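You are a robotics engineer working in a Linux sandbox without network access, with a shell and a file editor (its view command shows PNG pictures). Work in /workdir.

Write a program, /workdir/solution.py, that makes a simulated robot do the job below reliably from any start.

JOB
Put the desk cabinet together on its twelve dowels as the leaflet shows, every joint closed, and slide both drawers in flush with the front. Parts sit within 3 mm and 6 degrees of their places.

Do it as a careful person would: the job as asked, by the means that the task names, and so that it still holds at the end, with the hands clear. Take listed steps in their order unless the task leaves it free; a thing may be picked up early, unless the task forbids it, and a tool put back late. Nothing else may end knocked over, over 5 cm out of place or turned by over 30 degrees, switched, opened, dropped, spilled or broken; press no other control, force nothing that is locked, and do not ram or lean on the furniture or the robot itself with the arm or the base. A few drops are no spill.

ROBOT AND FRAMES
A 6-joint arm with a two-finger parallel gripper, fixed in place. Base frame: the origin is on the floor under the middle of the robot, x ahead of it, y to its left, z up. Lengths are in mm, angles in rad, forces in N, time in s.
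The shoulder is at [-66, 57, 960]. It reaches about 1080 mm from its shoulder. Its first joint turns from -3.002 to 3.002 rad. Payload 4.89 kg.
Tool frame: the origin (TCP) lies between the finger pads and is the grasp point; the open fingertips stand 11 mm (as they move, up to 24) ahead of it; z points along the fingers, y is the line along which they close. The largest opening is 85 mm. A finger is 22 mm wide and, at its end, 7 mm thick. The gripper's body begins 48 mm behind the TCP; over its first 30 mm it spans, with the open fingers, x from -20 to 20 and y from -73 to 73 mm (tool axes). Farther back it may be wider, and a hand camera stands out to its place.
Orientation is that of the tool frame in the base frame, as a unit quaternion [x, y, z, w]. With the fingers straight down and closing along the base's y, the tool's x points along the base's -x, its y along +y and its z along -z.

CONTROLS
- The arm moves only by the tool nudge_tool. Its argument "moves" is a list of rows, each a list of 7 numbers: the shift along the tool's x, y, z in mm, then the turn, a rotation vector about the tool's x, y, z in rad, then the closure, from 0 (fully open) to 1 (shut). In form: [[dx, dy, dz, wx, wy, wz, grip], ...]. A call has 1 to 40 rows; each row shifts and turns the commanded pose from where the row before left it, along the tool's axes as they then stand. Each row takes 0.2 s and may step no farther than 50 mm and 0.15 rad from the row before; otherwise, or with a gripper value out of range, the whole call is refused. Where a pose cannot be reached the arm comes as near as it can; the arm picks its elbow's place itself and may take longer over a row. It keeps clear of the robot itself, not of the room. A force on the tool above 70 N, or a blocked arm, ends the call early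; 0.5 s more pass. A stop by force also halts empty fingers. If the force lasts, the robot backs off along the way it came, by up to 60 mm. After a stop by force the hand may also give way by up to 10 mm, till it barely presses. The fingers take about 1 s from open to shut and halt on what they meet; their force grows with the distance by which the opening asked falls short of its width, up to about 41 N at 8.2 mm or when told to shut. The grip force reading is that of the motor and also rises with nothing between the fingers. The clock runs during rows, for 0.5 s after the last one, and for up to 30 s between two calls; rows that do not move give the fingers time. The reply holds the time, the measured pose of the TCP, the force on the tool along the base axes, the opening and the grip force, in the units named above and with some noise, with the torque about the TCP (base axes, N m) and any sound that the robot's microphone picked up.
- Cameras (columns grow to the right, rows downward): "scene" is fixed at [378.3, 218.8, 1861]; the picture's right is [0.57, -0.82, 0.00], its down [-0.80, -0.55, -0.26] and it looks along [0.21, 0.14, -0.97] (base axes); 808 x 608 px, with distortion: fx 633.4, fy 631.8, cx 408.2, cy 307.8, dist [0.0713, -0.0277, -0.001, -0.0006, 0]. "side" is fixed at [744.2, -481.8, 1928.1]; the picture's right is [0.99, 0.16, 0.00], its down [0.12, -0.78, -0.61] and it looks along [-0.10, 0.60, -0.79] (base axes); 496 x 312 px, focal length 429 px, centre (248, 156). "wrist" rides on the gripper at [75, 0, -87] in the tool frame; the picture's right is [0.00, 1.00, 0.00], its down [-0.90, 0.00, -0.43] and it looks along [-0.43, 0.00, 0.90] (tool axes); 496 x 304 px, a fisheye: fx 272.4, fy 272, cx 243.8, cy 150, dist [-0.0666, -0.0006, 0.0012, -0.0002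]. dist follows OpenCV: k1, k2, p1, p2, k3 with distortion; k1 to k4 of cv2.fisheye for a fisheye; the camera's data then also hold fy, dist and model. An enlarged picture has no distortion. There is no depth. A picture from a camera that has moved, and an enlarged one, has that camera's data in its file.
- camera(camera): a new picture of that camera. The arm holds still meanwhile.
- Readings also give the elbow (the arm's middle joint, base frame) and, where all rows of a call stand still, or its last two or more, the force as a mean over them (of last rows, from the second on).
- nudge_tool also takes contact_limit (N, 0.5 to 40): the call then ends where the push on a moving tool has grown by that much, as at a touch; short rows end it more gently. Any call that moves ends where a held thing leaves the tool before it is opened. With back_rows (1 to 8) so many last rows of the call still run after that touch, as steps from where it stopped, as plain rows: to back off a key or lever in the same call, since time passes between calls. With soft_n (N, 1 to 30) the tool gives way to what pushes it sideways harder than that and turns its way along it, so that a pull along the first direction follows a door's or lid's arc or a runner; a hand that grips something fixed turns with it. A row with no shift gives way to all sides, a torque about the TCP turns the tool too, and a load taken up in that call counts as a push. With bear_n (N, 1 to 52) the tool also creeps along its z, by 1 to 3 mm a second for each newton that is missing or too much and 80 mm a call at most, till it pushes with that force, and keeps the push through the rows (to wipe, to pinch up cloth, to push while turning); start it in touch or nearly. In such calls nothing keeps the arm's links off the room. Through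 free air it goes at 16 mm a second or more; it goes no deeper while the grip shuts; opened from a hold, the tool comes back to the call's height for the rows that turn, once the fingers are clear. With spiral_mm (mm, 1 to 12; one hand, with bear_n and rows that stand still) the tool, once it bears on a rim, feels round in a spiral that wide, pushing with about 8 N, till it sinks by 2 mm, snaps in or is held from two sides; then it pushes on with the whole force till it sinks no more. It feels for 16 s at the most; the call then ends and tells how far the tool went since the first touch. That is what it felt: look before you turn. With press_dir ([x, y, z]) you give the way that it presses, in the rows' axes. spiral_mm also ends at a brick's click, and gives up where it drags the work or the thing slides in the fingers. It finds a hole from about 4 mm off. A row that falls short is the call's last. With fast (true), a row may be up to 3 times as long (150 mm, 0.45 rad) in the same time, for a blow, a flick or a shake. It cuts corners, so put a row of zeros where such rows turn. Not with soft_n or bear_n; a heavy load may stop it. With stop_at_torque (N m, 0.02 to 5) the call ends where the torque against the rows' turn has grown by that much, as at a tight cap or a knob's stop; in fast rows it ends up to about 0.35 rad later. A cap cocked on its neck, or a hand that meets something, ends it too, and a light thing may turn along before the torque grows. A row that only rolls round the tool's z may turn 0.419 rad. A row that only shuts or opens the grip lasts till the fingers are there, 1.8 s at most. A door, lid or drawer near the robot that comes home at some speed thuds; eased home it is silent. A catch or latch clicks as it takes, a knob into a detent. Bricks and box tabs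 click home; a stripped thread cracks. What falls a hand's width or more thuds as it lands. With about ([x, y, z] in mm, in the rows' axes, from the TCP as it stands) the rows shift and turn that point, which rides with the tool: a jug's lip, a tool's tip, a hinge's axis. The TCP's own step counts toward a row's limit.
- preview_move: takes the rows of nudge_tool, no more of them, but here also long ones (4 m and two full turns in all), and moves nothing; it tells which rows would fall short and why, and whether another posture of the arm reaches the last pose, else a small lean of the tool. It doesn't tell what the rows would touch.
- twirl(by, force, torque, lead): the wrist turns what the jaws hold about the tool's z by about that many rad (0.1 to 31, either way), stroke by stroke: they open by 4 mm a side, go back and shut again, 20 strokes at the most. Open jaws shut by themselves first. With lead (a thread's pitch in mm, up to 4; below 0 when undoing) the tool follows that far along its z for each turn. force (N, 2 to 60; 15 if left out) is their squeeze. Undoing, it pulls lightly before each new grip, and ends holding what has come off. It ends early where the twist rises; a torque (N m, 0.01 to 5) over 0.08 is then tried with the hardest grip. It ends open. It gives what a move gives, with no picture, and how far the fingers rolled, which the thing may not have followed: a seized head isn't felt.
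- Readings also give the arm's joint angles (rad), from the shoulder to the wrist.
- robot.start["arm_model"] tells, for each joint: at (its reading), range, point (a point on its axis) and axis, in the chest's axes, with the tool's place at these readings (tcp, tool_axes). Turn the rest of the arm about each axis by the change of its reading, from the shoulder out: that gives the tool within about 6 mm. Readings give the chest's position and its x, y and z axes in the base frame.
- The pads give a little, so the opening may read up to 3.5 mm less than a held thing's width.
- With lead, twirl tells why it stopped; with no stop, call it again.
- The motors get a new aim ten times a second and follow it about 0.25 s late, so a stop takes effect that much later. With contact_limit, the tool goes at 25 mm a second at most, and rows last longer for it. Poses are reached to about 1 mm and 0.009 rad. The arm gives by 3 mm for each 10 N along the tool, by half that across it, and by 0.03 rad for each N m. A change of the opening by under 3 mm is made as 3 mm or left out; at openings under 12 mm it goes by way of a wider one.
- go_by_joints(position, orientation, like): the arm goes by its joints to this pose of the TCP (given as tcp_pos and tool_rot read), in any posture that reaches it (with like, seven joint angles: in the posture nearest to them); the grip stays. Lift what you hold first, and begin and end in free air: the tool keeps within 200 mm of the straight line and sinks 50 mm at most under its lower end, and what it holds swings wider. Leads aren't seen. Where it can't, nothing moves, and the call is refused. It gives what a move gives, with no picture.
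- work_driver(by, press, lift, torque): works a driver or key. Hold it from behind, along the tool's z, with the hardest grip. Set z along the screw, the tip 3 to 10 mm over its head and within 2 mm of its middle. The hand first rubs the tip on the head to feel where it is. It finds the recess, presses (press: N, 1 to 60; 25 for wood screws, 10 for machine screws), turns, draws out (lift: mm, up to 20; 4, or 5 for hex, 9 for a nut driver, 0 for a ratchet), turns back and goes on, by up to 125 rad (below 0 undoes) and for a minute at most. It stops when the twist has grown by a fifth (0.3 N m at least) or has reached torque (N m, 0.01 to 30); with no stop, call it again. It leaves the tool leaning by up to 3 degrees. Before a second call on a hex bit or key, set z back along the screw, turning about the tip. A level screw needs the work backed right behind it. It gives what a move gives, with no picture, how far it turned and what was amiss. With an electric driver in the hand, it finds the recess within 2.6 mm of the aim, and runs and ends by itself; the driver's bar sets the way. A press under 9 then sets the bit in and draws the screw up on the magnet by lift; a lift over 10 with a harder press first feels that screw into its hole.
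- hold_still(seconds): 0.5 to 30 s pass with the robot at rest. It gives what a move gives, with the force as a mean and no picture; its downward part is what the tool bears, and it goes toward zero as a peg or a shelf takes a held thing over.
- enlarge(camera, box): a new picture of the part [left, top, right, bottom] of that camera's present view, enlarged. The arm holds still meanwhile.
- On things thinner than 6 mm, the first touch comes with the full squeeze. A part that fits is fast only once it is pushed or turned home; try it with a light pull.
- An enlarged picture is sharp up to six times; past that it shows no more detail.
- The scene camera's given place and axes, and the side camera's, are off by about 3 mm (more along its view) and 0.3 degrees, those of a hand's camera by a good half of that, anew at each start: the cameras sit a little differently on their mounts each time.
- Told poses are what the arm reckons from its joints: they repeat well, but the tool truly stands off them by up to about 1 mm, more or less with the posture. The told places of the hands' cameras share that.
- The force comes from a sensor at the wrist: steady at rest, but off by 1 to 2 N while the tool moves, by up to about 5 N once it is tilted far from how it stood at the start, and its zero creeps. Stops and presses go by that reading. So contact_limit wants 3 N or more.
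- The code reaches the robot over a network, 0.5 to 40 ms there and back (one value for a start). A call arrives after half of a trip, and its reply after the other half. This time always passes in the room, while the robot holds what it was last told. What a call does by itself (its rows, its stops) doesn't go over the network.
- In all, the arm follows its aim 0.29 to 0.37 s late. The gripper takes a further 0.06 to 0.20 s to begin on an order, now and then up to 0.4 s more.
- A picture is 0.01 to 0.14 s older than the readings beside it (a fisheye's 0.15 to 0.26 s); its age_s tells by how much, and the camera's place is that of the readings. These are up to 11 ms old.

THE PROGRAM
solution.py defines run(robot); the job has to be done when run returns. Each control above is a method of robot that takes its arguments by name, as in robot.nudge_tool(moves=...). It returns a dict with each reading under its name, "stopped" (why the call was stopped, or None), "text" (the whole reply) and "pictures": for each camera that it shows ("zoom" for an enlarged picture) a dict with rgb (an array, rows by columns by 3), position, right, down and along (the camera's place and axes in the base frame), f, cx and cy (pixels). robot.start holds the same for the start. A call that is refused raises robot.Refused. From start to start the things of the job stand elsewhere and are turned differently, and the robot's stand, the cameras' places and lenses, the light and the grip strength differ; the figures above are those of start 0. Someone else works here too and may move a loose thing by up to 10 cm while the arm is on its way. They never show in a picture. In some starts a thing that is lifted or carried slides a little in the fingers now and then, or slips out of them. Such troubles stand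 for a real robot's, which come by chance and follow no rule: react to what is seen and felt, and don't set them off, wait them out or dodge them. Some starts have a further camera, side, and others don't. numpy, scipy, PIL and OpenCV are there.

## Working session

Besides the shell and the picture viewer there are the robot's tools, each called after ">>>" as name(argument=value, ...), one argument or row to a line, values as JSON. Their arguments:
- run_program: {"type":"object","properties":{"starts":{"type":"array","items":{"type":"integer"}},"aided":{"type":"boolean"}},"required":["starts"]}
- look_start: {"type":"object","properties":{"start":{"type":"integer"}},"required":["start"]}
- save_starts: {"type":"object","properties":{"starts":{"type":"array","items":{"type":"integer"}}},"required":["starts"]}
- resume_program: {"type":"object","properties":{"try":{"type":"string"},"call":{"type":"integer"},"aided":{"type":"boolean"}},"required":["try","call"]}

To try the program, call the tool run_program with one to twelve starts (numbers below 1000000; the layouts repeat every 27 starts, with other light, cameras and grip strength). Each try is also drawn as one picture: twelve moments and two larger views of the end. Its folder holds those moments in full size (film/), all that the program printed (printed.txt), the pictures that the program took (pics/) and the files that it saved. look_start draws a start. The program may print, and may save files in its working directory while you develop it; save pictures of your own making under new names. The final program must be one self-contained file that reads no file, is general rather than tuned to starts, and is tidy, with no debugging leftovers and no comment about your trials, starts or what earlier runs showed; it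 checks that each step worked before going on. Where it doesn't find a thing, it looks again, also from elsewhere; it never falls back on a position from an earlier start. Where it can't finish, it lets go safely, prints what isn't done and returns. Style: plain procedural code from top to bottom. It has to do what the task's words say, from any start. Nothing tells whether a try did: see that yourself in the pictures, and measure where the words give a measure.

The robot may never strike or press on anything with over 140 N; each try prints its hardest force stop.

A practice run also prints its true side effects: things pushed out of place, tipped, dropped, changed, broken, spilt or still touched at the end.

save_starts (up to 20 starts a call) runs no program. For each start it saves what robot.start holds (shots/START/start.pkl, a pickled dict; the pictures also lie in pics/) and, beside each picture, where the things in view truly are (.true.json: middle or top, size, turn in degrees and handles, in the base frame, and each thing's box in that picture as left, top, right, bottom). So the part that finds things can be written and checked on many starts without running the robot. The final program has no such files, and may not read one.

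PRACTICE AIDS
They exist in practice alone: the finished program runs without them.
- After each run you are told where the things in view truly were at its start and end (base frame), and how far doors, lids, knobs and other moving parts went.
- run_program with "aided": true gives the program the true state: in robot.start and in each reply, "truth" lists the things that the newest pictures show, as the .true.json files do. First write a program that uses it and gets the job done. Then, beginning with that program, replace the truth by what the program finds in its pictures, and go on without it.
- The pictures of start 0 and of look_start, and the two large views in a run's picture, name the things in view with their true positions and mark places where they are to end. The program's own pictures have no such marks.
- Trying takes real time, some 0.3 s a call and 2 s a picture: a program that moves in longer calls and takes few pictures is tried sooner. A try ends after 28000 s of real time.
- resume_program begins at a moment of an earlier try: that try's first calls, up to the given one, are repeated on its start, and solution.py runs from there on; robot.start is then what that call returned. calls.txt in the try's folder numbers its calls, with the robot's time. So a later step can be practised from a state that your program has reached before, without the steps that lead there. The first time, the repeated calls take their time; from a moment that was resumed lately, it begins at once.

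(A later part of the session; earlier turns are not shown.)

```bash
cd /workdir && cat dev/a_head.py && cat dev/b_vision.py
```

```text
"""Puts the desk cabinet together in the leaflet's order and slides both drawers in.

Every part is found by fitting the edges of its shape to pictures: the scene camera tells roughly where it is,
the wrist camera tells exactly, also how it sits in the fingers. Lengths are in mm, poses are 4 x 4 matrices.
"""
import functools
import itertools
import math

import cv2
import numpy as np
from scipy import ndimage, optimize
from scipy.spatial.transform import Rotation

# ---------------------------------------------------------------- the parts' shapes
# A shape's origin is the middle of its foot. The cabinet's x runs from left to right, its y from front to back.
# boxes have edges and a body, bulk only a body; rods are (end, end, radius), rings (middle, axis, radius).
# A ring that shows only as an outline also has the slopes of the two faces that meet in it, in degrees from its axis.
# holds are (place of the fingertips, closing axis, width, cost); pinches are the same for a thing that lies on its -y side,
# told by the pads' lowest corner. nudges are turns that the closing fingers can give a thing, flips those that leave it the same.
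# rests are the ways in which a part can come to rest (shift, turn), from the proper one to the least handy.

X, Y, UP = (1, 0, 0), (0, 1, 0), (0, 0, 1)
BASE_TOP, UPRIGHT_HEIGHT, PANEL_HEIGHT, DOWEL_LENGTH, TOP_THICKNESS = 21.0, 60.0, 67.5, 32.0, 18.0
UPRIGHT_X, HOLE_Y, BAY_X, GROOVE_Y, FRONT_Y = (-108.0, 0.0, 108.0), (-40.0, 40.0), (-54.0, 54.0), 54.9, -65.0
BASE_HOLE_DEPTH, UPRIGHT_HOLE_DEPTH, GROOVE_DEPTH, RACK_DEPTH = 13.0, 20.0, 8.6, 15.6
DRAWER_FRONT, DRAWER_BACK, KNOB_END = -57.5, 57.8, -79.5
QUARTER, STANDING = math.pi / 2, (0, 0, 0, 0, 0, 0)


def loop(points):
    return [(points[i - 1], points[i]) for i in range(len(points))]


def frame(x0, x1, y0, y1, z):
    return loop([(x0, y0, z), (x1, y0, z), (x1, y1, z), (x0, y1, z)])


BASE = dict(boxes=[((-117, -65, 3.5), (117, 65, BASE_TOP))],
            rings=[((x, y, BASE_TOP), UP, 5.1) for x in UPRIGHT_X for y in HOLE_Y],
            lines=frame(-99, -9, 52.7, 57.1, BASE_TOP) + frame(9, 99, 52.7, 57.1, BASE_TOP), period=2 * math.pi)
UPRIGHT = dict(boxes=[((-65, -9, 0), (65, 9, UPRIGHT_HEIGHT))],
               rings=[((x, 0, z), (0, 0, up), 5.2) for x in HOLE_Y for z, up in ((0, -1), (UPRIGHT_HEIGHT, 1))], pitch=3.0, period=math.pi,
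               holds=[((x, 0, 35), Y, 18, abs(x) / 60) for x in (0, -22, 22, -44, 44)],
               pinches=[((x, -8.5, 30), UP, UPRIGHT_HEIGHT, 1 + abs(x + 5) / 50) for x in (10, -5, -20, -35)],
               nudges=[(a, 0, 0) for a in (-0.22, 0.22, -0.44, 0.44)], flips=[X, Y],
               rests=[STANDING, (-30, 0, 65, 0, QUARTER, 0), (0, 30, 9, QUARTER, 0, 0)])
PANEL = dict(boxes=[((-44.3, -2.05, 0), (44.3, 2.05, PANEL_HEIGHT))], pitch=2.5, period=math.pi,
             holds=[((x, 0, z), Y, 4.1, abs(x) / 40 + (z - 45) / 30) for x in (0, -14, 14, -28, 28) for z in (45, 53)],
             pinches=[((x, -2.05, 33.75), UP, PANEL_HEIGHT, 1 + abs(x + 5) / 40) for x in (8, -5, -18, -30)], flips=[X, Y],
             rests=[STANDING, (-33.75, 0, 44.3, 0, QUARTER, 0), (0, 33.75, 2.05, QUARTER, 0, 0)])
PANEL_CORNERS = dict(lines=[((x, -1.4, z), (x, 1.4, z)) for x in (-44.3, 44.3) for z in (0, PANEL_HEIGHT)], pitch=0.35)
HELD_PANEL = dict(members=[(dict(PANEL, pitch=12.0), np.eye(4)), (PANEL_CORNERS, np.eye(4))])    # seen edge-on, its corners tell most
TOP = dict(boxes=[((-117, -65, 0), (117, 65, TOP_THICKNESS)), ((-69.5, 10.2, 18), (69.5, 21.8, 43.3)), ((-69.5, -21.8, 18), (69.5, -10.2, 43.3))],
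           period=math.pi, holds=[((x, 0, z), Y, 43.6, (x / 18) ** 2 / 2 + (z - 22) / 30) for x in (0, -10, 10, -22, 22) for z in (22, 26, 30)],
           nudges=[(0, 0, a) for a in (-0.3, 0.3, -0.6, 0.6)], rests=[STANDING])
DRAWER = dict(boxes=[((-44, DRAWER_FRONT, 0), (44, -45.6, 57.7))],
              bulk=[((-44.2, -45.6, 0), (-38.2, DRAWER_BACK, 49.4)), ((38.2, -45.6, 0), (44.2, DRAWER_BACK, 49.4)),
                    ((-44.2, 51.8, 0), (44.2, DRAWER_BACK, 49.4)), ((-44.2, -45.6, 0), (44.2, DRAWER_BACK, 5)),
                    ((-6, -79, 23), (6, -57, 35))],
              lines=frame(-44.2, 44.2, -45.6, DRAWER_BACK, 49.4) + frame(-38.2, 38.2, -45.6, 51.8, 49.4)
              + frame(-44.2, 44.2, -45.6, DRAWER_BACK, 0) + [((x, DRAWER_BACK, 0), (x, DRAWER_BACK, 49.4)) for x in (-44.2, 44.2)],
              rods=[((0, -67, 28.9), (0, -77, 28.9), 8.95)],
              rings=[((0, -77.3, 28.9), (0, -1, 0), 8.95, 0, 45), ((0, -66.5, 28.9), (0, 1, 0), 8.95, 0, 45)], pitch=3.0, period=2 * math.pi,
              holds=[((0, -51.5, z), Y, 12, (z - 44) / 20) for z in (44, 47)] + [((0, 54.8, 30), Y, 6, 0.8)]
              + [((x, y, z), X, 6, abs(y + 9) / 40 + (z - 23) / 20) for x in (-41.2, 41.2) for y in (-24, -9, 2, 12, 24) for z in (29, 39)],
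              rests=[STANDING, (-25, 0, 44.2, 0, QUARTER, 0), (25, 0, 44.2, 0, -QUARTER, 0), (0, -25, DRAWER_BACK, -QUARTER, 0, 0)])
KNOB = dict(DRAWER, holds=[((0, y, 20), X, 18, 0) for y in (-76, -80)])
DOWEL = dict(bulk=[((-3.4, -3.4, 1), (3.4, 3.4, 31))], rods=[((0, 0, 1.6), (0, 0, 30.4), 5.0)],
             rings=[((0, 0, 16 + up * z), (0, 0, up), *ring) for z, *ring in ((16, 3.4), (16, 3.4, 45, 90), (14.4, 5.0, 0, 45)) for up in (-1, 1)],
             period=math.pi,
             holds=[((0, 0, z), (math.cos(k * math.pi / 8), math.sin(k * math.pi / 8), 0), 10, (z - 17) / 20) for k in range(8) for z in (17, 21)],
             pinches=[((0, -5, z), X, 10, 1 + (z - 22) / 20) for z in (22, 24.5, 27, 29)] + [((x, -5, 16), UP, 32, 2) for x in (-3, 3)], flips=[Y],
             rests=[STANDING, (0, 16, 5, QUARTER, 0, 0)])
HELD_DOWEL = dict(DOWEL, rings=DOWEL["rings"][2:])    # between the fingers, only its outline shows
HOLDER = dict(boxes=[((-80, -60, 0), (80, 60, 17.5))], period=math.pi)
HOLDER_SEATS = [(x, y, 6.0) for y in (-40, 0, 40) for x in (-60, -20, 20, 60)]
RACK = dict(boxes=[((-30, -45, 0), (30, 45, 21.8))], pitch=3.0, period=math.pi,
            holds=[((0, y, 11), X, 60, 0) for y in (-39, 39)] + [((0, 0, 5), X, 60, 0)], rests=[STANDING])
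RACK_SEATS = [(0, -25, 6.2), (0, 25, 6.2)]
LEAFLET = dict(lines=loop([(-211, 130, 230), (-211, 0, 4), (211, 0, 4), (211, 130, 230)])[1:],
               bulk=[((-210, 1 + 13 * k, 0), (210, 250, 23 * (k + 1))) for k in range(12)], pitch=8.0, period=2 * math.pi)

EDGE_CONTRAST = 0.02
DESK_HEIGHT = 740.0    # the usual height; it only seeds the first fit, the desk itself is measured
# ---------------------------------------------------------------- poses

def pose(p=(0, 0, 0), yaw=0.0, R=None):
    T = np.eye(4)
    T[:3, :3] = Rotation.from_rotvec([0, 0, yaw]).as_matrix() if R is None else R
    T[:3, 3] = p
    return T


def step(v):
    """The pose of a shift v[:3] and a rotation vector v[3:]."""
    return pose(v[:3], R=Rotation.from_rotvec(np.array(v[3:], float)).as_matrix())


def shift(x=0.0, y=0.0, z=0.0):
    return pose((x, y, z))


def inv(T):
    return np.linalg.inv(T)


def at(T, P):
    return np.asarray(P, float) @ T[:3, :3].T + T[:3, 3]


def about(point, turn):
    return pose(point) @ step([0, 0, 0, *turn]) @ inv(pose(point))


def dot(a, b):
    return (a * b).sum(-1)


def yaw_of(T):
    return math.atan2(T[1, 0], T[0, 0])


def turn_of(T):
    return Rotation.from_matrix(T[:3, :3]).as_rotvec()


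def tilt_of(T):
    return math.acos(min(1.0, max(-1.0, T[2, 2])))


def wrap(a, period=2 * math.pi):
    return (a + period / 2) % period - period / 2


def unit(v):
    v = np.asarray(v, float)
    return v / np.maximum(np.linalg.norm(v, axis=-1, keepdims=True), 1e-9)


# ---------------------------------------------------------------- fitting a shape's edges to pictures

def project(view, P):
    Q = at(inv(view["T"]), P)
    q = Q[..., :2] / np.maximum(Q[..., 2:], 1e-3)
    if "bend" in view:
        r2 = np.minimum((q ** 2).sum(-1, keepdims=True), 1.2)
        q = q * (1 + view["bend"][0] * r2 + view["bend"][1] * r2 ** 2)
    return q * view["f"] + view["c"]


def as_view(picture, mount=np.eye(4), hand=()):
    R = Rotation.from_matrix(np.stack([picture["right"], picture["down"], picture["along"]], 1)).as_matrix()
    view = dict(T=pose(picture["position"], R=R) @ mount, f=np.array([picture["f"], picture.get("fy", picture["f"])]),
                c=np.array([picture["cx"], picture["cy"]]), img=np.log(picture["rgb"].astype(np.float32) + 20), hand=list(hand))
    if picture.get("model") == "radial":
        view["bend"] = picture["dist"][:2]
    return view


def segment(a, b, pitch):
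    a, b = np.array(a, float), np.array(b, float)
    n = max(1, int(round(np.linalg.norm(b - a) / pitch - 0.3)))
    return a + np.outer((np.arange(n) + 0.5) / n, b - a), np.tile(unit(b - a), (n, 1))


def box_edges(box):
    edges = []
    for axis in range(3):
        for i in (0, 1):
            for j in (0, 1):
                a = np.zeros(3)
                a[(axis + 1) % 3], a[(axis + 2) % 3] = box[i][(axis + 1) % 3], box[j][(axis + 2) % 3]
                b = a.copy()
                a[axis], b[axis] = box[0][axis], box[1][axis]
                edges.append((a, b))
    return edges


def joined(members):
    """One shape made of several, given as (shape, its pose in the whole)."""
    return dict(members=list(members), period=2 * math.pi)


def outline(shape, eye):
    """Points on a shape's edges and the edges' directions, for an eye given in the shape's frame."""
    if "members" in shape:
        found = [(outline(member, at(inv(T), eye)), T) for member, T in shape["members"]]
        return np.concatenate([at(T, P) for (P, _), T in found]), np.concatenate([D @ T[:3, :3].T for (_, D), T in found])
    pitch = shape.get("pitch", 4.0)
    lines = list(shape.get("lines", []))
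    rings = list(shape.get("rings", []))
    for box in shape.get("boxes", []):
        lines += box_edges(box)
    found = []
    for a, b, radius in shape.get("rods", []):
        a, b = np.array(a, float), np.array(b, float)
        axis = unit(b - a)
        out = eye - a - axis * ((eye - a) @ axis)
        far = np.linalg.norm(out)
        if far > 2 * radius:
            k = radius / far
            for side in (-1, 1):
                rim = radius * (k * out / far + side * math.sqrt(1 - k * k) * np.cross(axis, out / far))
                found.append(segment(a + rim, b + rim, 1.5))
    for centre, axis, radius, *faces in rings:
        axis, sight = np.array(axis, float), unit(eye - np.array(centre))
        u = np.roll(np.abs(axis), 1)
        angle = np.arange(20)[:, None] * math.pi / 10
        spoke = np.cos(angle) * u + np.sin(angle) * np.cross(axis, u)
        shown = [(math.cos(a) * spoke + math.sin(a) * axis) @ sight > 0 for a in np.radians(faces)]
        keep = shown[0] != shown[1] if faces else np.full(20, sight @ axis > 0)
        found.append(((centre + radius * spoke)[keep], np.cross(axis, spoke)[keep]))
    found += [segment(a, b, pitch) for a, b in lines]
    return np.concatenate([f[0] for f in found]), np.concatenate([f[1] for f in found])


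def solids(shape, T, grow=0.0):
    """A shape's body as a list of (pose, low corner, high corner)."""
    if "members" in shape:
        return [body for member, place in shape["members"] for body in solids(member, T @ place, grow)]
    return [(T, np.array(lo) - grow, np.array(hi) + grow) for lo, hi in shape.get("boxes", []) + shape.get("bulk", [])]


def hidden(eye, P, bodies):
    behind = np.zeros(len(P), bool)
    for T, lo, hi in bodies:
        back = inv(T)
        e = at(back, eye)
        d = at(back, P) - e
        d[np.abs(d) < 1e-9] = 1e-9
        t0, t1 = (lo - e) / d, (hi - e) / d
        enter, leave = np.minimum(t0, t1).max(1), np.maximum(t0, t1).min(1)
        behind |= (enter < leave) & (enter < 1) & (leave > 0)
    return behind


def edge_profiles(view, shape, T, others, reach):
    """For each visible edge point: how much the picture looks like an edge, along the edge's normal."""
    eye = view["T"][:3, 3]
    P, D = outline(shape, at(inv(T), eye))
    W = at(T, P)
    uv = project(view, W)
    size = np.array(view["img"].shape[1::-1])
    along = project(view, at(T, P + D)) - uv
    scale = view["f"][0] / np.linalg.norm(W - eye, axis=1)
    facing = (np.linalg.norm(along, axis=1) > 0.3 * scale) & ~hidden(eye, W, solids(shape, T, -0.08))
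    keep = facing & (uv > 4).all(1) & (uv < size - 5).all(1) & (at(inv(view["T"]), W)[:, 2] > 20)
    keep[keep] = ~hidden(eye, W[keep], list(others) + view["hand"])
    if keep.sum() < 3:
        return None
    P, uv, along = P[keep], uv[keep], unit(along[keep])
    normal = along[:, ::-1] * [1, -1]
    n = int(min(90, (reach + 2) * np.median(scale[keep]))) + 6
    s = np.arange(-n, n + 1)
    colour = 0
    for k in (-2, -1, 1, 2, 0):
        q = (uv[:, None] + s[None, :, None] * normal[:, None] + k * along[:, None]).astype(np.float32)
        colour = colour + cv2.remap(view["img"], q[..., 0], q[..., 1], cv2.INTER_LINEAR, borderMode=cv2.BORDER_REPLICATE) / 5
    slope = ndimage.gaussian_filter1d(colour, 1.0, axis=1, order=1, mode="nearest")
    tint = slope - slope.mean(2, keepdims=True)
    g = np.sqrt(slope.mean(2) ** 2 + 4 * (tint ** 2).sum(2))
    left, right = np.roll(g, 1, 1), np.roll(g, -1, 1)
    peak = (g >= left) & (g > right)
    peak[:, [0, -1]] = False
    where = s + np.clip(0.5 * (left - right) / np.minimum(left - 2 * g + right, -1e-9), -0.5, 0.5)
    rival = ndimage.maximum_filter1d(g, 2 * int(4 * np.median(scale[keep])) + 1, axis=1)    # wood grain is faint next to a true edge
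    strength = np.where(peak, g ** 2 / (g ** 2 + EDGE_CONTRAST ** 2), 0) * (0.5 + 0.5 * g / np.maximum(rival, 1e-6))
    if "fresh" in view:
        strength *= cv2.remap(view["fresh"], q[..., 0], q[..., 1], cv2.INTER_LINEAR)
    return dict(view=view, P=P, uv=uv, normal=normal, where=where, strength=strength, n=n, scale=np.median(scale[keep]),
                shown=keep.sum() / facing.sum())


def offsets(prof, T):
    return ((project(prof["view"], at(T, prof["P"])) - prof["uv"]) * prof["normal"]).sum(1)


def jacobian(prof, T):
    d = offsets(prof, T)
    return d, np.stack([(offsets(prof, T @ step(np.eye(6)[k] * h)) - d) / h for k, h in enumerate([0.1] * 3 + [1e-3] * 3)], 1)


def nearest_edge(prof, d, width):
    vote = prof["strength"] * np.exp(-0.5 * ((prof["where"] - d[:, None]) / width) ** 2)
    best = vote.argmax(1)
    rows = np.arange(len(d))
    return prof["where"][rows, best], vote[rows, best]


def search(views, shape, T, span, others):
    """The best pose on a grid round T; span gives the half range along and about each of the shape's axes."""
    span = np.array(span, float)
    arm = np.abs(outline(shape, at(inv(T), views[0]["T"][:3, 3]))[0]).max()
    extent = span * np.repeat([1.0, arm], 3)
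    profs = [p for p in (edge_profiles(v, shape, T, others, np.linalg.norm(extent)) for v in views) if p]
    if not profs:
        return T
    cell = max(extent.max() / 12, 1.5 / min(p["scale"] for p in profs))
    while np.prod(2 * np.ceil(extent / cell) + 1) > 12000:
        cell *= 1.1
    axes = [np.linspace(-s, s, 2 * int(np.ceil(e / cell)) + 1) for s, e in zip(span, extent)]
    grid = np.stack(np.meshgrid(*axes, indexing="ij"), -1).reshape(-1, 6).astype(np.float32)
    total = 0
    for p in profs:
        width = max(1.0, 0.6 * cell * p["scale"])
        soft = p["strength"].copy()
        for k in range(1, int(2 * width) + 1):
            near = p["strength"] * math.exp(-0.5 * (k / width) ** 2)
            soft[:, k:] = np.maximum(soft[:, k:], near[:, :-k])
            soft[:, :-k] = np.maximum(soft[:, :-k], near[:, k:])
        J = jacobian(p, T)[1].astype(np.float32)
        for i in range(len(J)):
            total = total + soft[i][np.clip((grid @ J[i] + p["n"] + 0.5).astype(int), 0, 2 * p["n"])]
    total = total * (1 - 0.01 * ((grid / np.maximum(span, 1e-6)) ** 2).sum(1))
    return T @ step(grid[np.argmax(total)].astype(float))


def fit(views, shape, T, slack, span=None, others=()):
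    """Fits a shape's pose to the pictures' edges. slack: how far it may go along and about each of its axes.

    Gives the pose, the share of its visible edges that the pictures show, and the matched edge points."""
    if span is not None:
        span = np.array(span, float)
        T = search(views, shape, T, span, others)
        if span[:3].max() > 6:
            T = search(views, shape, T, span / 4, others)
    slack = np.array(slack, float)
    gone = np.zeros(6)
    for widths in ((3.0, 2.5, 2.0), (1.5, 1.2, 1.0, 1.0)):
        profs = [p for p in (edge_profiles(v, shape, T, others, 2.0) for v in views) if p]
        if not profs:
            return T, 0.0, []
        for width in widths:
            H, b = np.eye(6), -gone
            for p in profs:
                d, J = jacobian(p, T)
                where, vote = nearest_edge(p, d, width)
                J = J * slack
                H = H + J.T @ (J * vote[:, None])
                b = b + J.T @ (vote * (where - d))
            move = np.linalg.solve(H, b)
            gone = gone + move
            T = T @ step(move * slack)
    matches = []
    for p in profs:
        where, vote = nearest_edge(p, offsets(p, T), 1.2)
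        matches.append(dict(p, uv=p["uv"] + where[:, None] * p["normal"], vote=vote))
    return T, float(np.concatenate([m["vote"] for m in matches]).mean()), matches


def fit_along(axes, views, shape, T, slack, span=None, others=()):
    """As fit, with slack and span told in the frame axes."""
    seat = inv(axes) @ T
    axes, score, matches = fit(views, joined([(shape, seat)]), axes, slack, span, others)
    return axes @ seat, score, matches


def evidence(result):
    """How strongly a fit speaks for the thing being there: the edges that were seen, less those that were missed."""
    return sum((m["vote"] - 0.35).sum() for m in result[2])


def trust(result):
    """A fit's score, cut down if most of the thing is out of sight."""
    return result[1] * min(1.0, max([m["shown"] for m in result[2]] + [0]) / 0.6)


# ---------------------------------------------------------------- searching a picture of the desk
# A chart is a grid of places on the desk, into which a picture is redrawn as if seen from above.

def chart_of(view, height, low, high, cell, eye=(0.3, 0.2, 3000.0)):
    x, y = np.meshgrid(np.arange(low[0], high[0], cell), np.arange(low[1], high[1], cell))
    return dict(view=view, x=x, y=y, height=height, cell=cell, eye=np.array(eye), layers={})


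def from_above(chart, z):
    """The picture redrawn for things at this height over the desk, and where it has something to tell."""
    view = chart["view"]
    uv = project(view, np.stack([chart["x"], chart["y"], np.full_like(chart["x"], chart["height"] + z)], -1)).astype(np.float32)
    inside = (uv > 5).all(2) & (uv < np.array(view["img"].shape[1::-1]) - 6).all(2)
    if "fresh" in view:
        inside &= cv2.erode(cv2.remap(view["fresh"], uv[..., 0], uv[..., 1], cv2.INTER_LINEAR), np.ones((2, 2), np.uint8)) > 0.9
    return cv2.remap(view["img"], uv[..., 0], uv[..., 1], cv2.INTER_LINEAR, borderMode=cv2.BORDER_REPLICATE), inside


def desk_map(view, height):
    """A chart of all within the arm's reach, with the places that lie on the desk's green top."""
    chart = chart_of(view, height, (100, -600), (1400, 1100), 2.5)
    flat, inside = from_above(chart, 0)
    flat = cv2.GaussianBlur(flat, (0, 0), 1.5)
    green = flat[..., 1] - (flat[..., 0] + flat[..., 2]) / 2
    limit = 0.35 * np.percentile(green[inside], 88) + 0.65 * np.percentile(green[inside], 20)
    top = ndimage.binary_opening((green > limit) & inside, iterations=3)
    labels = ndimage.label(top)[0]
    top = labels == np.argmax(np.bincount(labels.ravel())[1:]) + 1
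    hull = cv2.convexHull(np.argwhere(top)[:, ::-1].astype(np.int32))
    chart["desk"] = cv2.fillConvexPoly(np.zeros(top.shape, np.uint8), hull, 1) > 0
    return chart


def edge_layer(chart, z, direction):
    """How much each place of the chart looks like an edge at height z that runs in this direction (in 15 degree steps)."""
    if z not in chart["layers"]:
        flat, inside = from_above(chart, z)
        flat = cv2.GaussianBlur(flat, (0, 0), 0.6)
        grey = flat.mean(2, keepdims=True)
        flat = np.concatenate([grey, 2 * (flat - grey)], 2)
        gx, gy = cv2.Scharr(flat, cv2.CV_32F, 1, 0) / 32, cv2.Scharr(flat, cv2.CV_32F, 0, 1) / 32
        xx, yy, xy = dot(gx, gx), dot(gy, gy), dot(gx, gy)
        chart["layers"][z] = dict(c=(yy - xx) / (xx + yy + 1e-9), s=-2 * xy / (xx + yy + 1e-9), g=inside * (xx + yy) / (xx + yy + 0.07 ** 2))
    layer = chart["layers"][z]
    if direction not in layer:
        a = direction * math.pi / 6
        along = np.maximum(layer["c"] * math.cos(a) + layer["s"] * math.sin(a), 0) ** 3 * layer["g"]
        layer[direction] = ((cv2.dilate(along, np.ones((3, 3), np.uint8)) + along) * 127).astype(np.uint8)
    return layer[direction]


def corners(bodies):
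    return np.concatenate([at(T, [(x, y, z) for x in (lo[0], hi[0]) for y in (lo[1], hi[1]) for z in (lo[2], hi[2])]) for T, lo, hi in bodies])


def cells_of(chart, P):
    return np.round((P[..., :2] - [chart["x"][0, 0], chart["y"][0, 0]]) / chart["cell"]).astype(np.int32)


def read_off(chart, values, P):
    cells = np.clip(cells_of(chart, P), 0, np.array(values.shape[::-1]) - 1)
    return values[cells[..., 1], cells[..., 0]]


def covered(chart, bodies):
    mask = np.zeros(chart["x"].shape, np.uint8)
    for body in bodies:
        cv2.fillConvexPoly(mask, cv2.convexHull(cells_of(chart, corners([body]))), 1)
    return mask > 0


def overlap(sizes, by):
    """The parts of two equal grids that cover each other when the second is read that many cells further on."""
    return tuple(slice(max(0, -k), n - max(0, k)) for n, k in zip(sizes, by)), tuple(slice(max(0, k), n + min(0, k)) for n, k in zip(sizes, by))


def candidates(chart, shape, free, count):
    """The poses on the free places of the chart in which the shape's edges match it best, each after its merit."""
    cell, body = chart["cell"], solids(shape, np.eye(4), -0.02)
    best, best_yaw = np.full(free.shape, -1e3, np.float32), np.zeros(free.shape, np.float32)
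    for yaw in np.arange(0, shape["period"], np.clip(2.8 * cell / np.abs(corners(body)[:, :2]).max(), 0.04, 0.15)):
        eye = at(pose(yaw=-yaw), chart["eye"])
        P, D = outline(shape, eye)
        D = D[:, :2] - D[:, 2:] * eye[:2] / eye[2]
        seen = np.flatnonzero((np.linalg.norm(D, axis=1) > 0.3) & ~hidden(eye, P, body))
        some = seen[np.linspace(0, len(seen) - 1, min(110, len(seen))).astype(int)]
        cells = np.round(at(pose(yaw=yaw), P[some])[:, 1::-1] / cell).astype(int)
        directions = np.round((np.arctan2(D[some, 1], D[some, 0]) + yaw) * 12 / math.pi).astype(int) % 12
        total = np.zeros(free.shape, np.uint16)
        for by, level, direction in zip(cells, np.round(P[some, 2] / (2.8 * cell)), directions):
            here, there = overlap(free.shape, by)
            total[here] += edge_layer(chart, level * 2.8 * cell, direction)[there]
        merit = (total * np.float32(1 / 254 / len(some)) - 0.2) * len(seen)
        best_yaw[merit > best] = yaw
        best = np.maximum(best, merit)
    best[~free] = -1e3
    found = []
    for _ in range(count):
        j, i = np.unravel_index(np.argmax(best), best.shape)
        found.append((float(best[j, i]), pose((chart["x"][j, i], chart["y"][j, i], chart["height"]), best_yaw[j, i])))
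        best[max(0, j - 8):j + 9, max(0, i - 8):i + 9] = -1e3
    return found
```

```bash
cd /workdir && cat dev/c_motion.py
```

```text
# ---------------------------------------------------------------- the arm

S = {}          # the robot, its last readings, the commanded pose, the calibration and the things on the desk
FULL_OPENING = 85.3
SHUT = -1.0     # an opening that stands for the hardest grip
ROLL_LIMIT = 3.0


class Trouble(Exception):
    """A step did not work out; its text tells what was seen or felt."""


def learn_arm(start):
    model = start["arm_model"]
    point, axis = np.array(model["point"]) + start["chest position"], np.array(model["axis"])
    tcp = np.array(model["tcp"]) + start["chest position"]
    side = axis[1]
    offset = (point[6] - point[5]) @ -axis[5]
    wrist = point[5] - axis[5] * offset
    links = [np.linalg.norm(np.cross(point[b] - point[a], side)) for a, b in ((1, 3), (3, 4))]
    S.update(shoulder=point[0], upper=links[0], fore=links[1], sideways=(wrist - point[0]) @ side, wrist=offset,
             hand=np.linalg.norm(tcp - wrist), reach=sum(links) - 3)


def posture(T):
    """The arm's coordinates for tool poses: swing, the wrist's place in the arm's plane (out, up), pitch, lean, roll."""
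    x, z = T[..., :3, 0], T[..., :3, 2]
    W = T[..., :3, 3] - S["hand"] * z - S["shoulder"]
    swing = np.arctan2(W[..., 1], W[..., 0]) - np.arcsin(np.minimum(1.0, S["sideways"] / np.hypot(W[..., 0], W[..., 1])))
    out, side = (np.stack([np.cos(a), np.sin(a), 0 * a], -1) for a in (swing, swing + QUARTER))
    e = unit(np.cross(z, side))
    V = W - S["wrist"] * e
    return np.stack([swing, dot(V, out), V[..., 2], np.arctan2(e[..., 2], dot(e, out)), np.arcsin(np.clip(dot(z, side), -1, 1)),
                     np.arctan2(dot(np.cross(x, e), z), -dot(e, x))], -1)


def tool_at(q):
    out, side = np.array([math.cos(q[0]), math.sin(q[0]), 0]), np.array([-math.sin(q[0]), math.cos(q[0]), 0])
    e = math.cos(q[3]) * out + math.sin(q[3]) * np.array(UP)
    z = math.sin(q[4]) * side + math.cos(q[4]) * np.cross(side, e)
    x = -math.cos(q[5]) * e - math.sin(q[5]) * np.cross(z, e)
    p = S["shoulder"] + q[1] * out + [0, 0, q[2]] + S["sideways"] * side + S["wrist"] * e + S["hand"] * z
    return pose(p, R=np.stack([x, np.cross(z, x), z], 1))


def reachable(T, spare=0.0):
    _, out, up, pitch, lean, roll = np.moveaxis(posture(T), -1, 0)
    far = np.hypot(out, up)
    return (far > 250) & (far < S["reach"] - spare) & (pitch > -0.85) & (abs(lean) < 1.15) & (abs(roll) < ROLL_LIMIT - spare / 200)


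def outward(p):
    return unit((np.asarray(p) - S["shoulder"]) * [1, 1, 0])


def distance(p):
    return np.linalg.norm((np.asarray(p) - S["shoulder"])[..., :2], axis=-1)


def bearing(p):
    return math.atan2(*outward(p)[1::-1])


def pointing_down(p, yaw, lean=0.0):
    """The tool at p with its camera on the side opposite to yaw; lean tips the fingers towards yaw."""
    return pose(p, yaw) @ pose(R=np.diag([-1.0, 1.0, -1.0])) @ step([0, 0, 0, 0, -lean, 0])


def raised(T, by):
    return shift(z=by) @ T


def fingertip(opening):
    return math.sqrt(57 ** 2 - (opening / 2 - 6) ** 2) - 33


def hand_boxes(opening):
    tip, w = fingertip(opening), opening / 2
    boxes = [((-19, -42, -98), (19, 42, -48)), ((-38, -38, -190), (38, 38, -96)), ((-56, -18, -125), (-33, 18, -81))]
    for x, y0, y1, z0, z1 in [(11, w, w + 7, tip - 38, tip), (7.5, w, w + 13.5, tip - 41, tip - 5), (15, w, w + 33, tip - 55, tip - 37),
                              (19, min(w, 8) + w / 2, 56 + w / 2, -92, tip - 55)]:
        boxes += [((-x, y0, z0), (x, y1, z1)), ((-x, -y1, z0), (x, -y0, z1))]
    return boxes


def surface(boxes, pitch):
    points = []
    for lo, hi in boxes:
        axes = [np.linspace(a, b, int(math.ceil((b - a) / pitch)) + 1) for a, b in zip(lo, hi)]
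        grid = np.stack(np.meshgrid(*axes, indexing="ij"), -1).reshape(-1, 3)
        points.append(grid[((grid == lo) | (grid == hi)).any(1)])
    return np.concatenate(points)


def gap(points, bodies, radius=0.0):
    """The least distance between the points (or balls) and the bodies."""
    least = 1e3
    low, high = points.min(0), points.max(0)
    for T, lo, hi in bodies:
        middle, half = (lo + hi) / 2, (hi - lo) / 2
        centre = at(T, middle)
        if np.linalg.norm(np.maximum(0, np.maximum(low - centre, centre - high))) - np.linalg.norm(half) - np.max(radius) < min(least, 40):
            d = np.abs((points - centre) @ T[:3, :3]) - half
            least = min(least, (np.linalg.norm(np.maximum(d, 0), axis=1) + np.minimum(d.max(1), 0) - radius).min())
    return least


def arm_balls(T):
    q = posture(T)
    out, side = np.array([math.cos(q[0]), math.sin(q[0]), 0]), np.array([-math.sin(q[0]), math.cos(q[0]), 0])
    far = min(math.hypot(q[1], q[2]), S["reach"])
    rise = math.atan2(q[2], q[1]) + math.acos(np.clip((far ** 2 + S["upper"] ** 2 - S["fore"] ** 2) / (2 * far * S["upper"]), -1, 1))
    elbow = S["shoulder"] + S["upper"] * (math.cos(rise) * out + math.sin(rise) * np.array(UP))
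    V = S["shoulder"] + q[1] * out + [0, 0, q[2]]
    W = T[:3, 3] - S["hand"] * T[:3, 2]
    chain = [elbow, V, V - 25 * side, V + S["sideways"] * side, W, W + 60 * T[:3, 2]]
    return np.concatenate([np.linspace(a, b, 8) for a, b in zip(chain, chain[1:])])


@functools.cache
def skin(opening):
    """Points on the hand and its camera."""
    boxes = hand_boxes(opening)
    return np.concatenate([surface(boxes[3:7], 4), surface(boxes[:3] + boxes[7:] + [((36, -18, -130), (99, 18, -81))], 9)])


def hand_gap(T, opening, bodies):
    """How far the hand and the wrist keep from the bodies."""
    return min(gap(at(T, skin(round(opening))), bodies), gap(arm_balls(T), bodies, 62.0))


def note(reply):
    S.update(reply=reply, tool=pose(reply["tcp_pos"], R=Rotation.from_quat(reply["tool_rot"]).as_matrix()),
             force=np.array(reply["contact_force"], float), opening=reply["gripper_width"])
    return reply


def check_hold():
    stop = S["reply"]["stopped"] or ""
    if held() and S["grip"] == SHUT and ("left the tool" in stop or S["opening"] < held()["grip"]["width"] / 2):
        S.update(aim=S["tool"], adrift=True)
        raise Trouble("the %s slipped in the fingers" % held()["name"])


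def rows_along(poses, stride):
    """Rows from the commanded pose through the poses. Each is rounded as the arm would, and the next makes up for it."""
    rows, here = [], S["aim"]
    closure = 1.0 if S["grip"] == SHUT else round(1 - S["grip"] / FULL_OPENING, 3)
    for goal in poses:
        origin, change = here, inv(here) @ goal
        turn = turn_of(change)
        n = max(1, math.ceil(max(np.linalg.norm(change[:3, 3]) / stride, np.linalg.norm(turn) / (0.003 * stride)) - 0.02))
        for k in range(1, n + 1):
            part = inv(here) @ origin @ step(np.r_[change[:3, 3], turn] * k / n)
            row = np.r_[np.round(part[:3, 3], 1), np.round(turn_of(part), 4)]
            here = here @ step(row)
            rows.append(([float(v) for v in row] + [closure], here))
    return rows


def move(poses, stride=45.0, rest=0, **options):
    """Moves through the poses by at most stride mm a row, then rests for some rows. Tells whether it got there.

    Only a move with options may be stopped on the way; any other stop is trouble."""
    rows = rows_along(poses, stride)
    rows += [([0.0] * 6 + rows[-1][0][6:], rows[-1][1])] * rest
    for first in range(0, len(rows), 40):
        batch = rows[first:first + 40]
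        reply = note(S["robot"].nudge_tool(moves=[row for row, _ in batch], **options))
        S["aim"] = batch[-1][1]
        dbg_move(reply, options) #dbg
        if reply["stopped"] or "bear_n" in options or "out of reach" in reply["text"]:
            S.update(aim=S["tool"], adrift=True)
        check_hold()
        if reply["stopped"] and not options:
            raise Trouble("the arm " + reply["stopped"])
        if reply["stopped"]:
            return False
    return True


def touch(goal, limit=4.0, stride=2.5):
    """Goes slowly and straight towards the goal until the tool meets something. Tells whether it did."""
    start = S["aim"]
    if move([goal], stride, contact_limit=limit):
        return False
    if np.linalg.norm(turn_of(inv(start) @ goal)) < 0.03:
        way = unit((goal - start)[:3, 3])
        S["aim"] = pose(start[:3, 3] + way * ((S["tool"] - start)[:3, 3] @ way), R=goal[:3, :3])
    return True


def press(force, floor, stride=11.0):
    """Pushes straight down with up to that force until the tool is at the height floor, then eases off.

    The arm gives way under the load, outwards and by pitching; the aim leads by as much."""
    start, tare, aside = S["aim"], S["force"], np.zeros(3)
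    out = outward(start[:3, 3])
    for _ in range(10):
        push, level = S["force"] - tare, S["tool"][2, 3]
        load = max(0.0, level - S["aim"][2, 3] + min(0.5 * (force - push[2]), stride))
        aside += 0.1 * push * [1, 1, 0]
        lead = Rotation.from_rotvec(0.0009 * load * np.cross(UP, out)).as_matrix()
        move([pose(np.r_[start[:2, 3], level - load] + aside - 0.13 * load * out, R=lead @ start[:3, :3])], stride / 4, rest=2)
        dbg("       press", round(S["tool"][2, 3] - floor, 2), S["force"] - tare) #dbg
        if S["tool"][2, 3] < floor or (S["force"][2] - tare[2] > 0.9 * force - 1 and level - S["tool"][2, 3] < 0.2):
            break
    move([raised(start, S["tool"][2, 3] - start[2, 3])], 10)


def set_grip(opening, rest=0):
    S["grip"] = opening
    move([S["aim"]], rest=rest)


def anchor(T):
    """Commands the pose outright, so that the commanded pose is known again after a stop. T is where the tool is, in free air."""
    try:
        note(S["robot"].go_by_joints(position=[float(v) for v in T[:3, 3]], like=S["reply"]["joint angles"],
                                     orientation=[float(v) for v in Rotation.from_matrix(T[:3, :3]).as_quat()]))
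        S.update(aim=T, adrift=False)
    except S["robot"].Refused:
        dbg("anchor refused") #dbg
        S["aim"] = S["tool"]
    check_hold()


def within_reach(q):
    q = q.copy()
    q[1] = min(q[1], math.sqrt((S["reach"] - 0.5) ** 2 - q[2] ** 2))
    return q


def route(start, goal, height, radius):
    """Poses from start to goal: up to the height, round within the radius, and down. Gives the three legs."""
    ends = [posture(start), posture(goal)]
    near = abs(ends[0][0] - ends[1][0]) < 0.12 and abs(ends[0][5] - ends[1][5]) < 0.5
    stations = []
    for T, q in zip((start, goal), ends):
        above = within_reach(q + [0, 0, max(0.0, height - T[2, 3]), 0, 0, 0])
        inward = 0.0 if near else max(0.0, distance(tool_at(above)[:3, 3]) - radius)
        stations.append([q, above, above - [0, inward, 0, 0, 0, 0]])
    stations = stations[0] + stations[1][::-1]
    legs = []
    for k, (a, b) in enumerate(zip(stations, stations[1:])):
        n = math.ceil(np.max(np.abs(b - a) / [0.045, 40, 40, 0.09, 0.09, 0.125]) - 0.02)
        legs.append([])
        for i in range(1, n + 1):
            q = a + (b - a) * i / n
            if k in (0, 4):
                q[1] = max(a[1], b[1])
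            if k == 2:
                q[2] += max(0.0, height - tool_at(q)[2, 3])
            legs[k].append(tool_at(within_reach(q)))
    return legs[0], legs[1] + legs[2] + legs[3], legs[4] + [goal]


# ---------------------------------------------------------------- taking pictures

def wrist_view(points):
    """An enlarged wrist picture that holds the points."""
    lens = S["lens"]
    Q = at(inv(S["tool"] @ S["eye"]), points)
    q = np.clip(Q[:, :2] / np.maximum(Q[:, 2:], 10), [-0.95, -0.95], [0.95, 0.62])
    middle, half = (q.min(0) + q.max(0)) / 2, max(0.152, (q.max(0) - q.min(0)).max() / 2 + 0.02)
    middle[1] = np.clip(middle[1], -0.55, 0.5)
    ends = middle + [[-half, 0], [half, 0]]
    r = np.linalg.norm(ends, axis=1, keepdims=True) + 1e-9
    angle = np.arctan(r)
    uv = ends / r * angle * (1 + lens["dist"][0] * angle ** 2) * lens["f"] + [lens["cx"], lens["cy"]]
    height, width = lens["rgb"].shape[:2]
    box = np.clip([uv[0, 0], uv[:, 1].min() - 5, uv[1, 0], uv[:, 1].max() + 5], 0, [width, height] * 2)
    picture = S["robot"].enlarge(camera="wrist", box=[int(round(v)) for v in box])["pictures"]["zoom"]
    view = as_view(picture, S["mount"])
    view["tool"] = view["T"] @ inv(S["mount"]) @ inv(S["eye"])
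    view["hand"] = solids(dict(boxes=hand_boxes(S["opening"])), view["tool"], 1.0)
    view["rgb"] = picture["rgb"] #dbg
    return view


def scene_view(points=None):
    """The scene camera's picture, or an enlarged part of it that holds the points."""
    if points is None:
        picture = S["robot"].camera(camera="scene")["pictures"]["scene"]
    else:
        uv = project(S["overview"], points)
        middle, half = (uv.min(0) + uv.max(0)) / 2, np.maximum((uv.max(0) - uv.min(0)) / 2 + 6, [68, 51])
        height, width = S["overview"]["img"].shape[:2]
        box = np.clip(np.r_[middle - half, middle + half], [0, 0, 20, 20], [width - 20, height - 20, width, height])
        picture = S["robot"].enlarge(camera="scene", box=[int(v) for v in box])["pictures"]["zoom"]
    view = as_view(picture)
    view["T"] = S["scene_error"] @ view["T"]
    view["rgb"] = picture["rgb"] #dbg
    return view


def viewpoint(point, yaw, lean, far):
    """The tool pose from which the wrist camera sees the point well ahead of the fingers, from that far."""
    T = pointing_down((0, 0, 0), yaw, lean)
    T[:3, 3] = point - at(T, S["eye"][:3, 3] + far * np.array([-0.28, 0, 0.96]))
    return tool_at(within_reach(posture(T)))
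```

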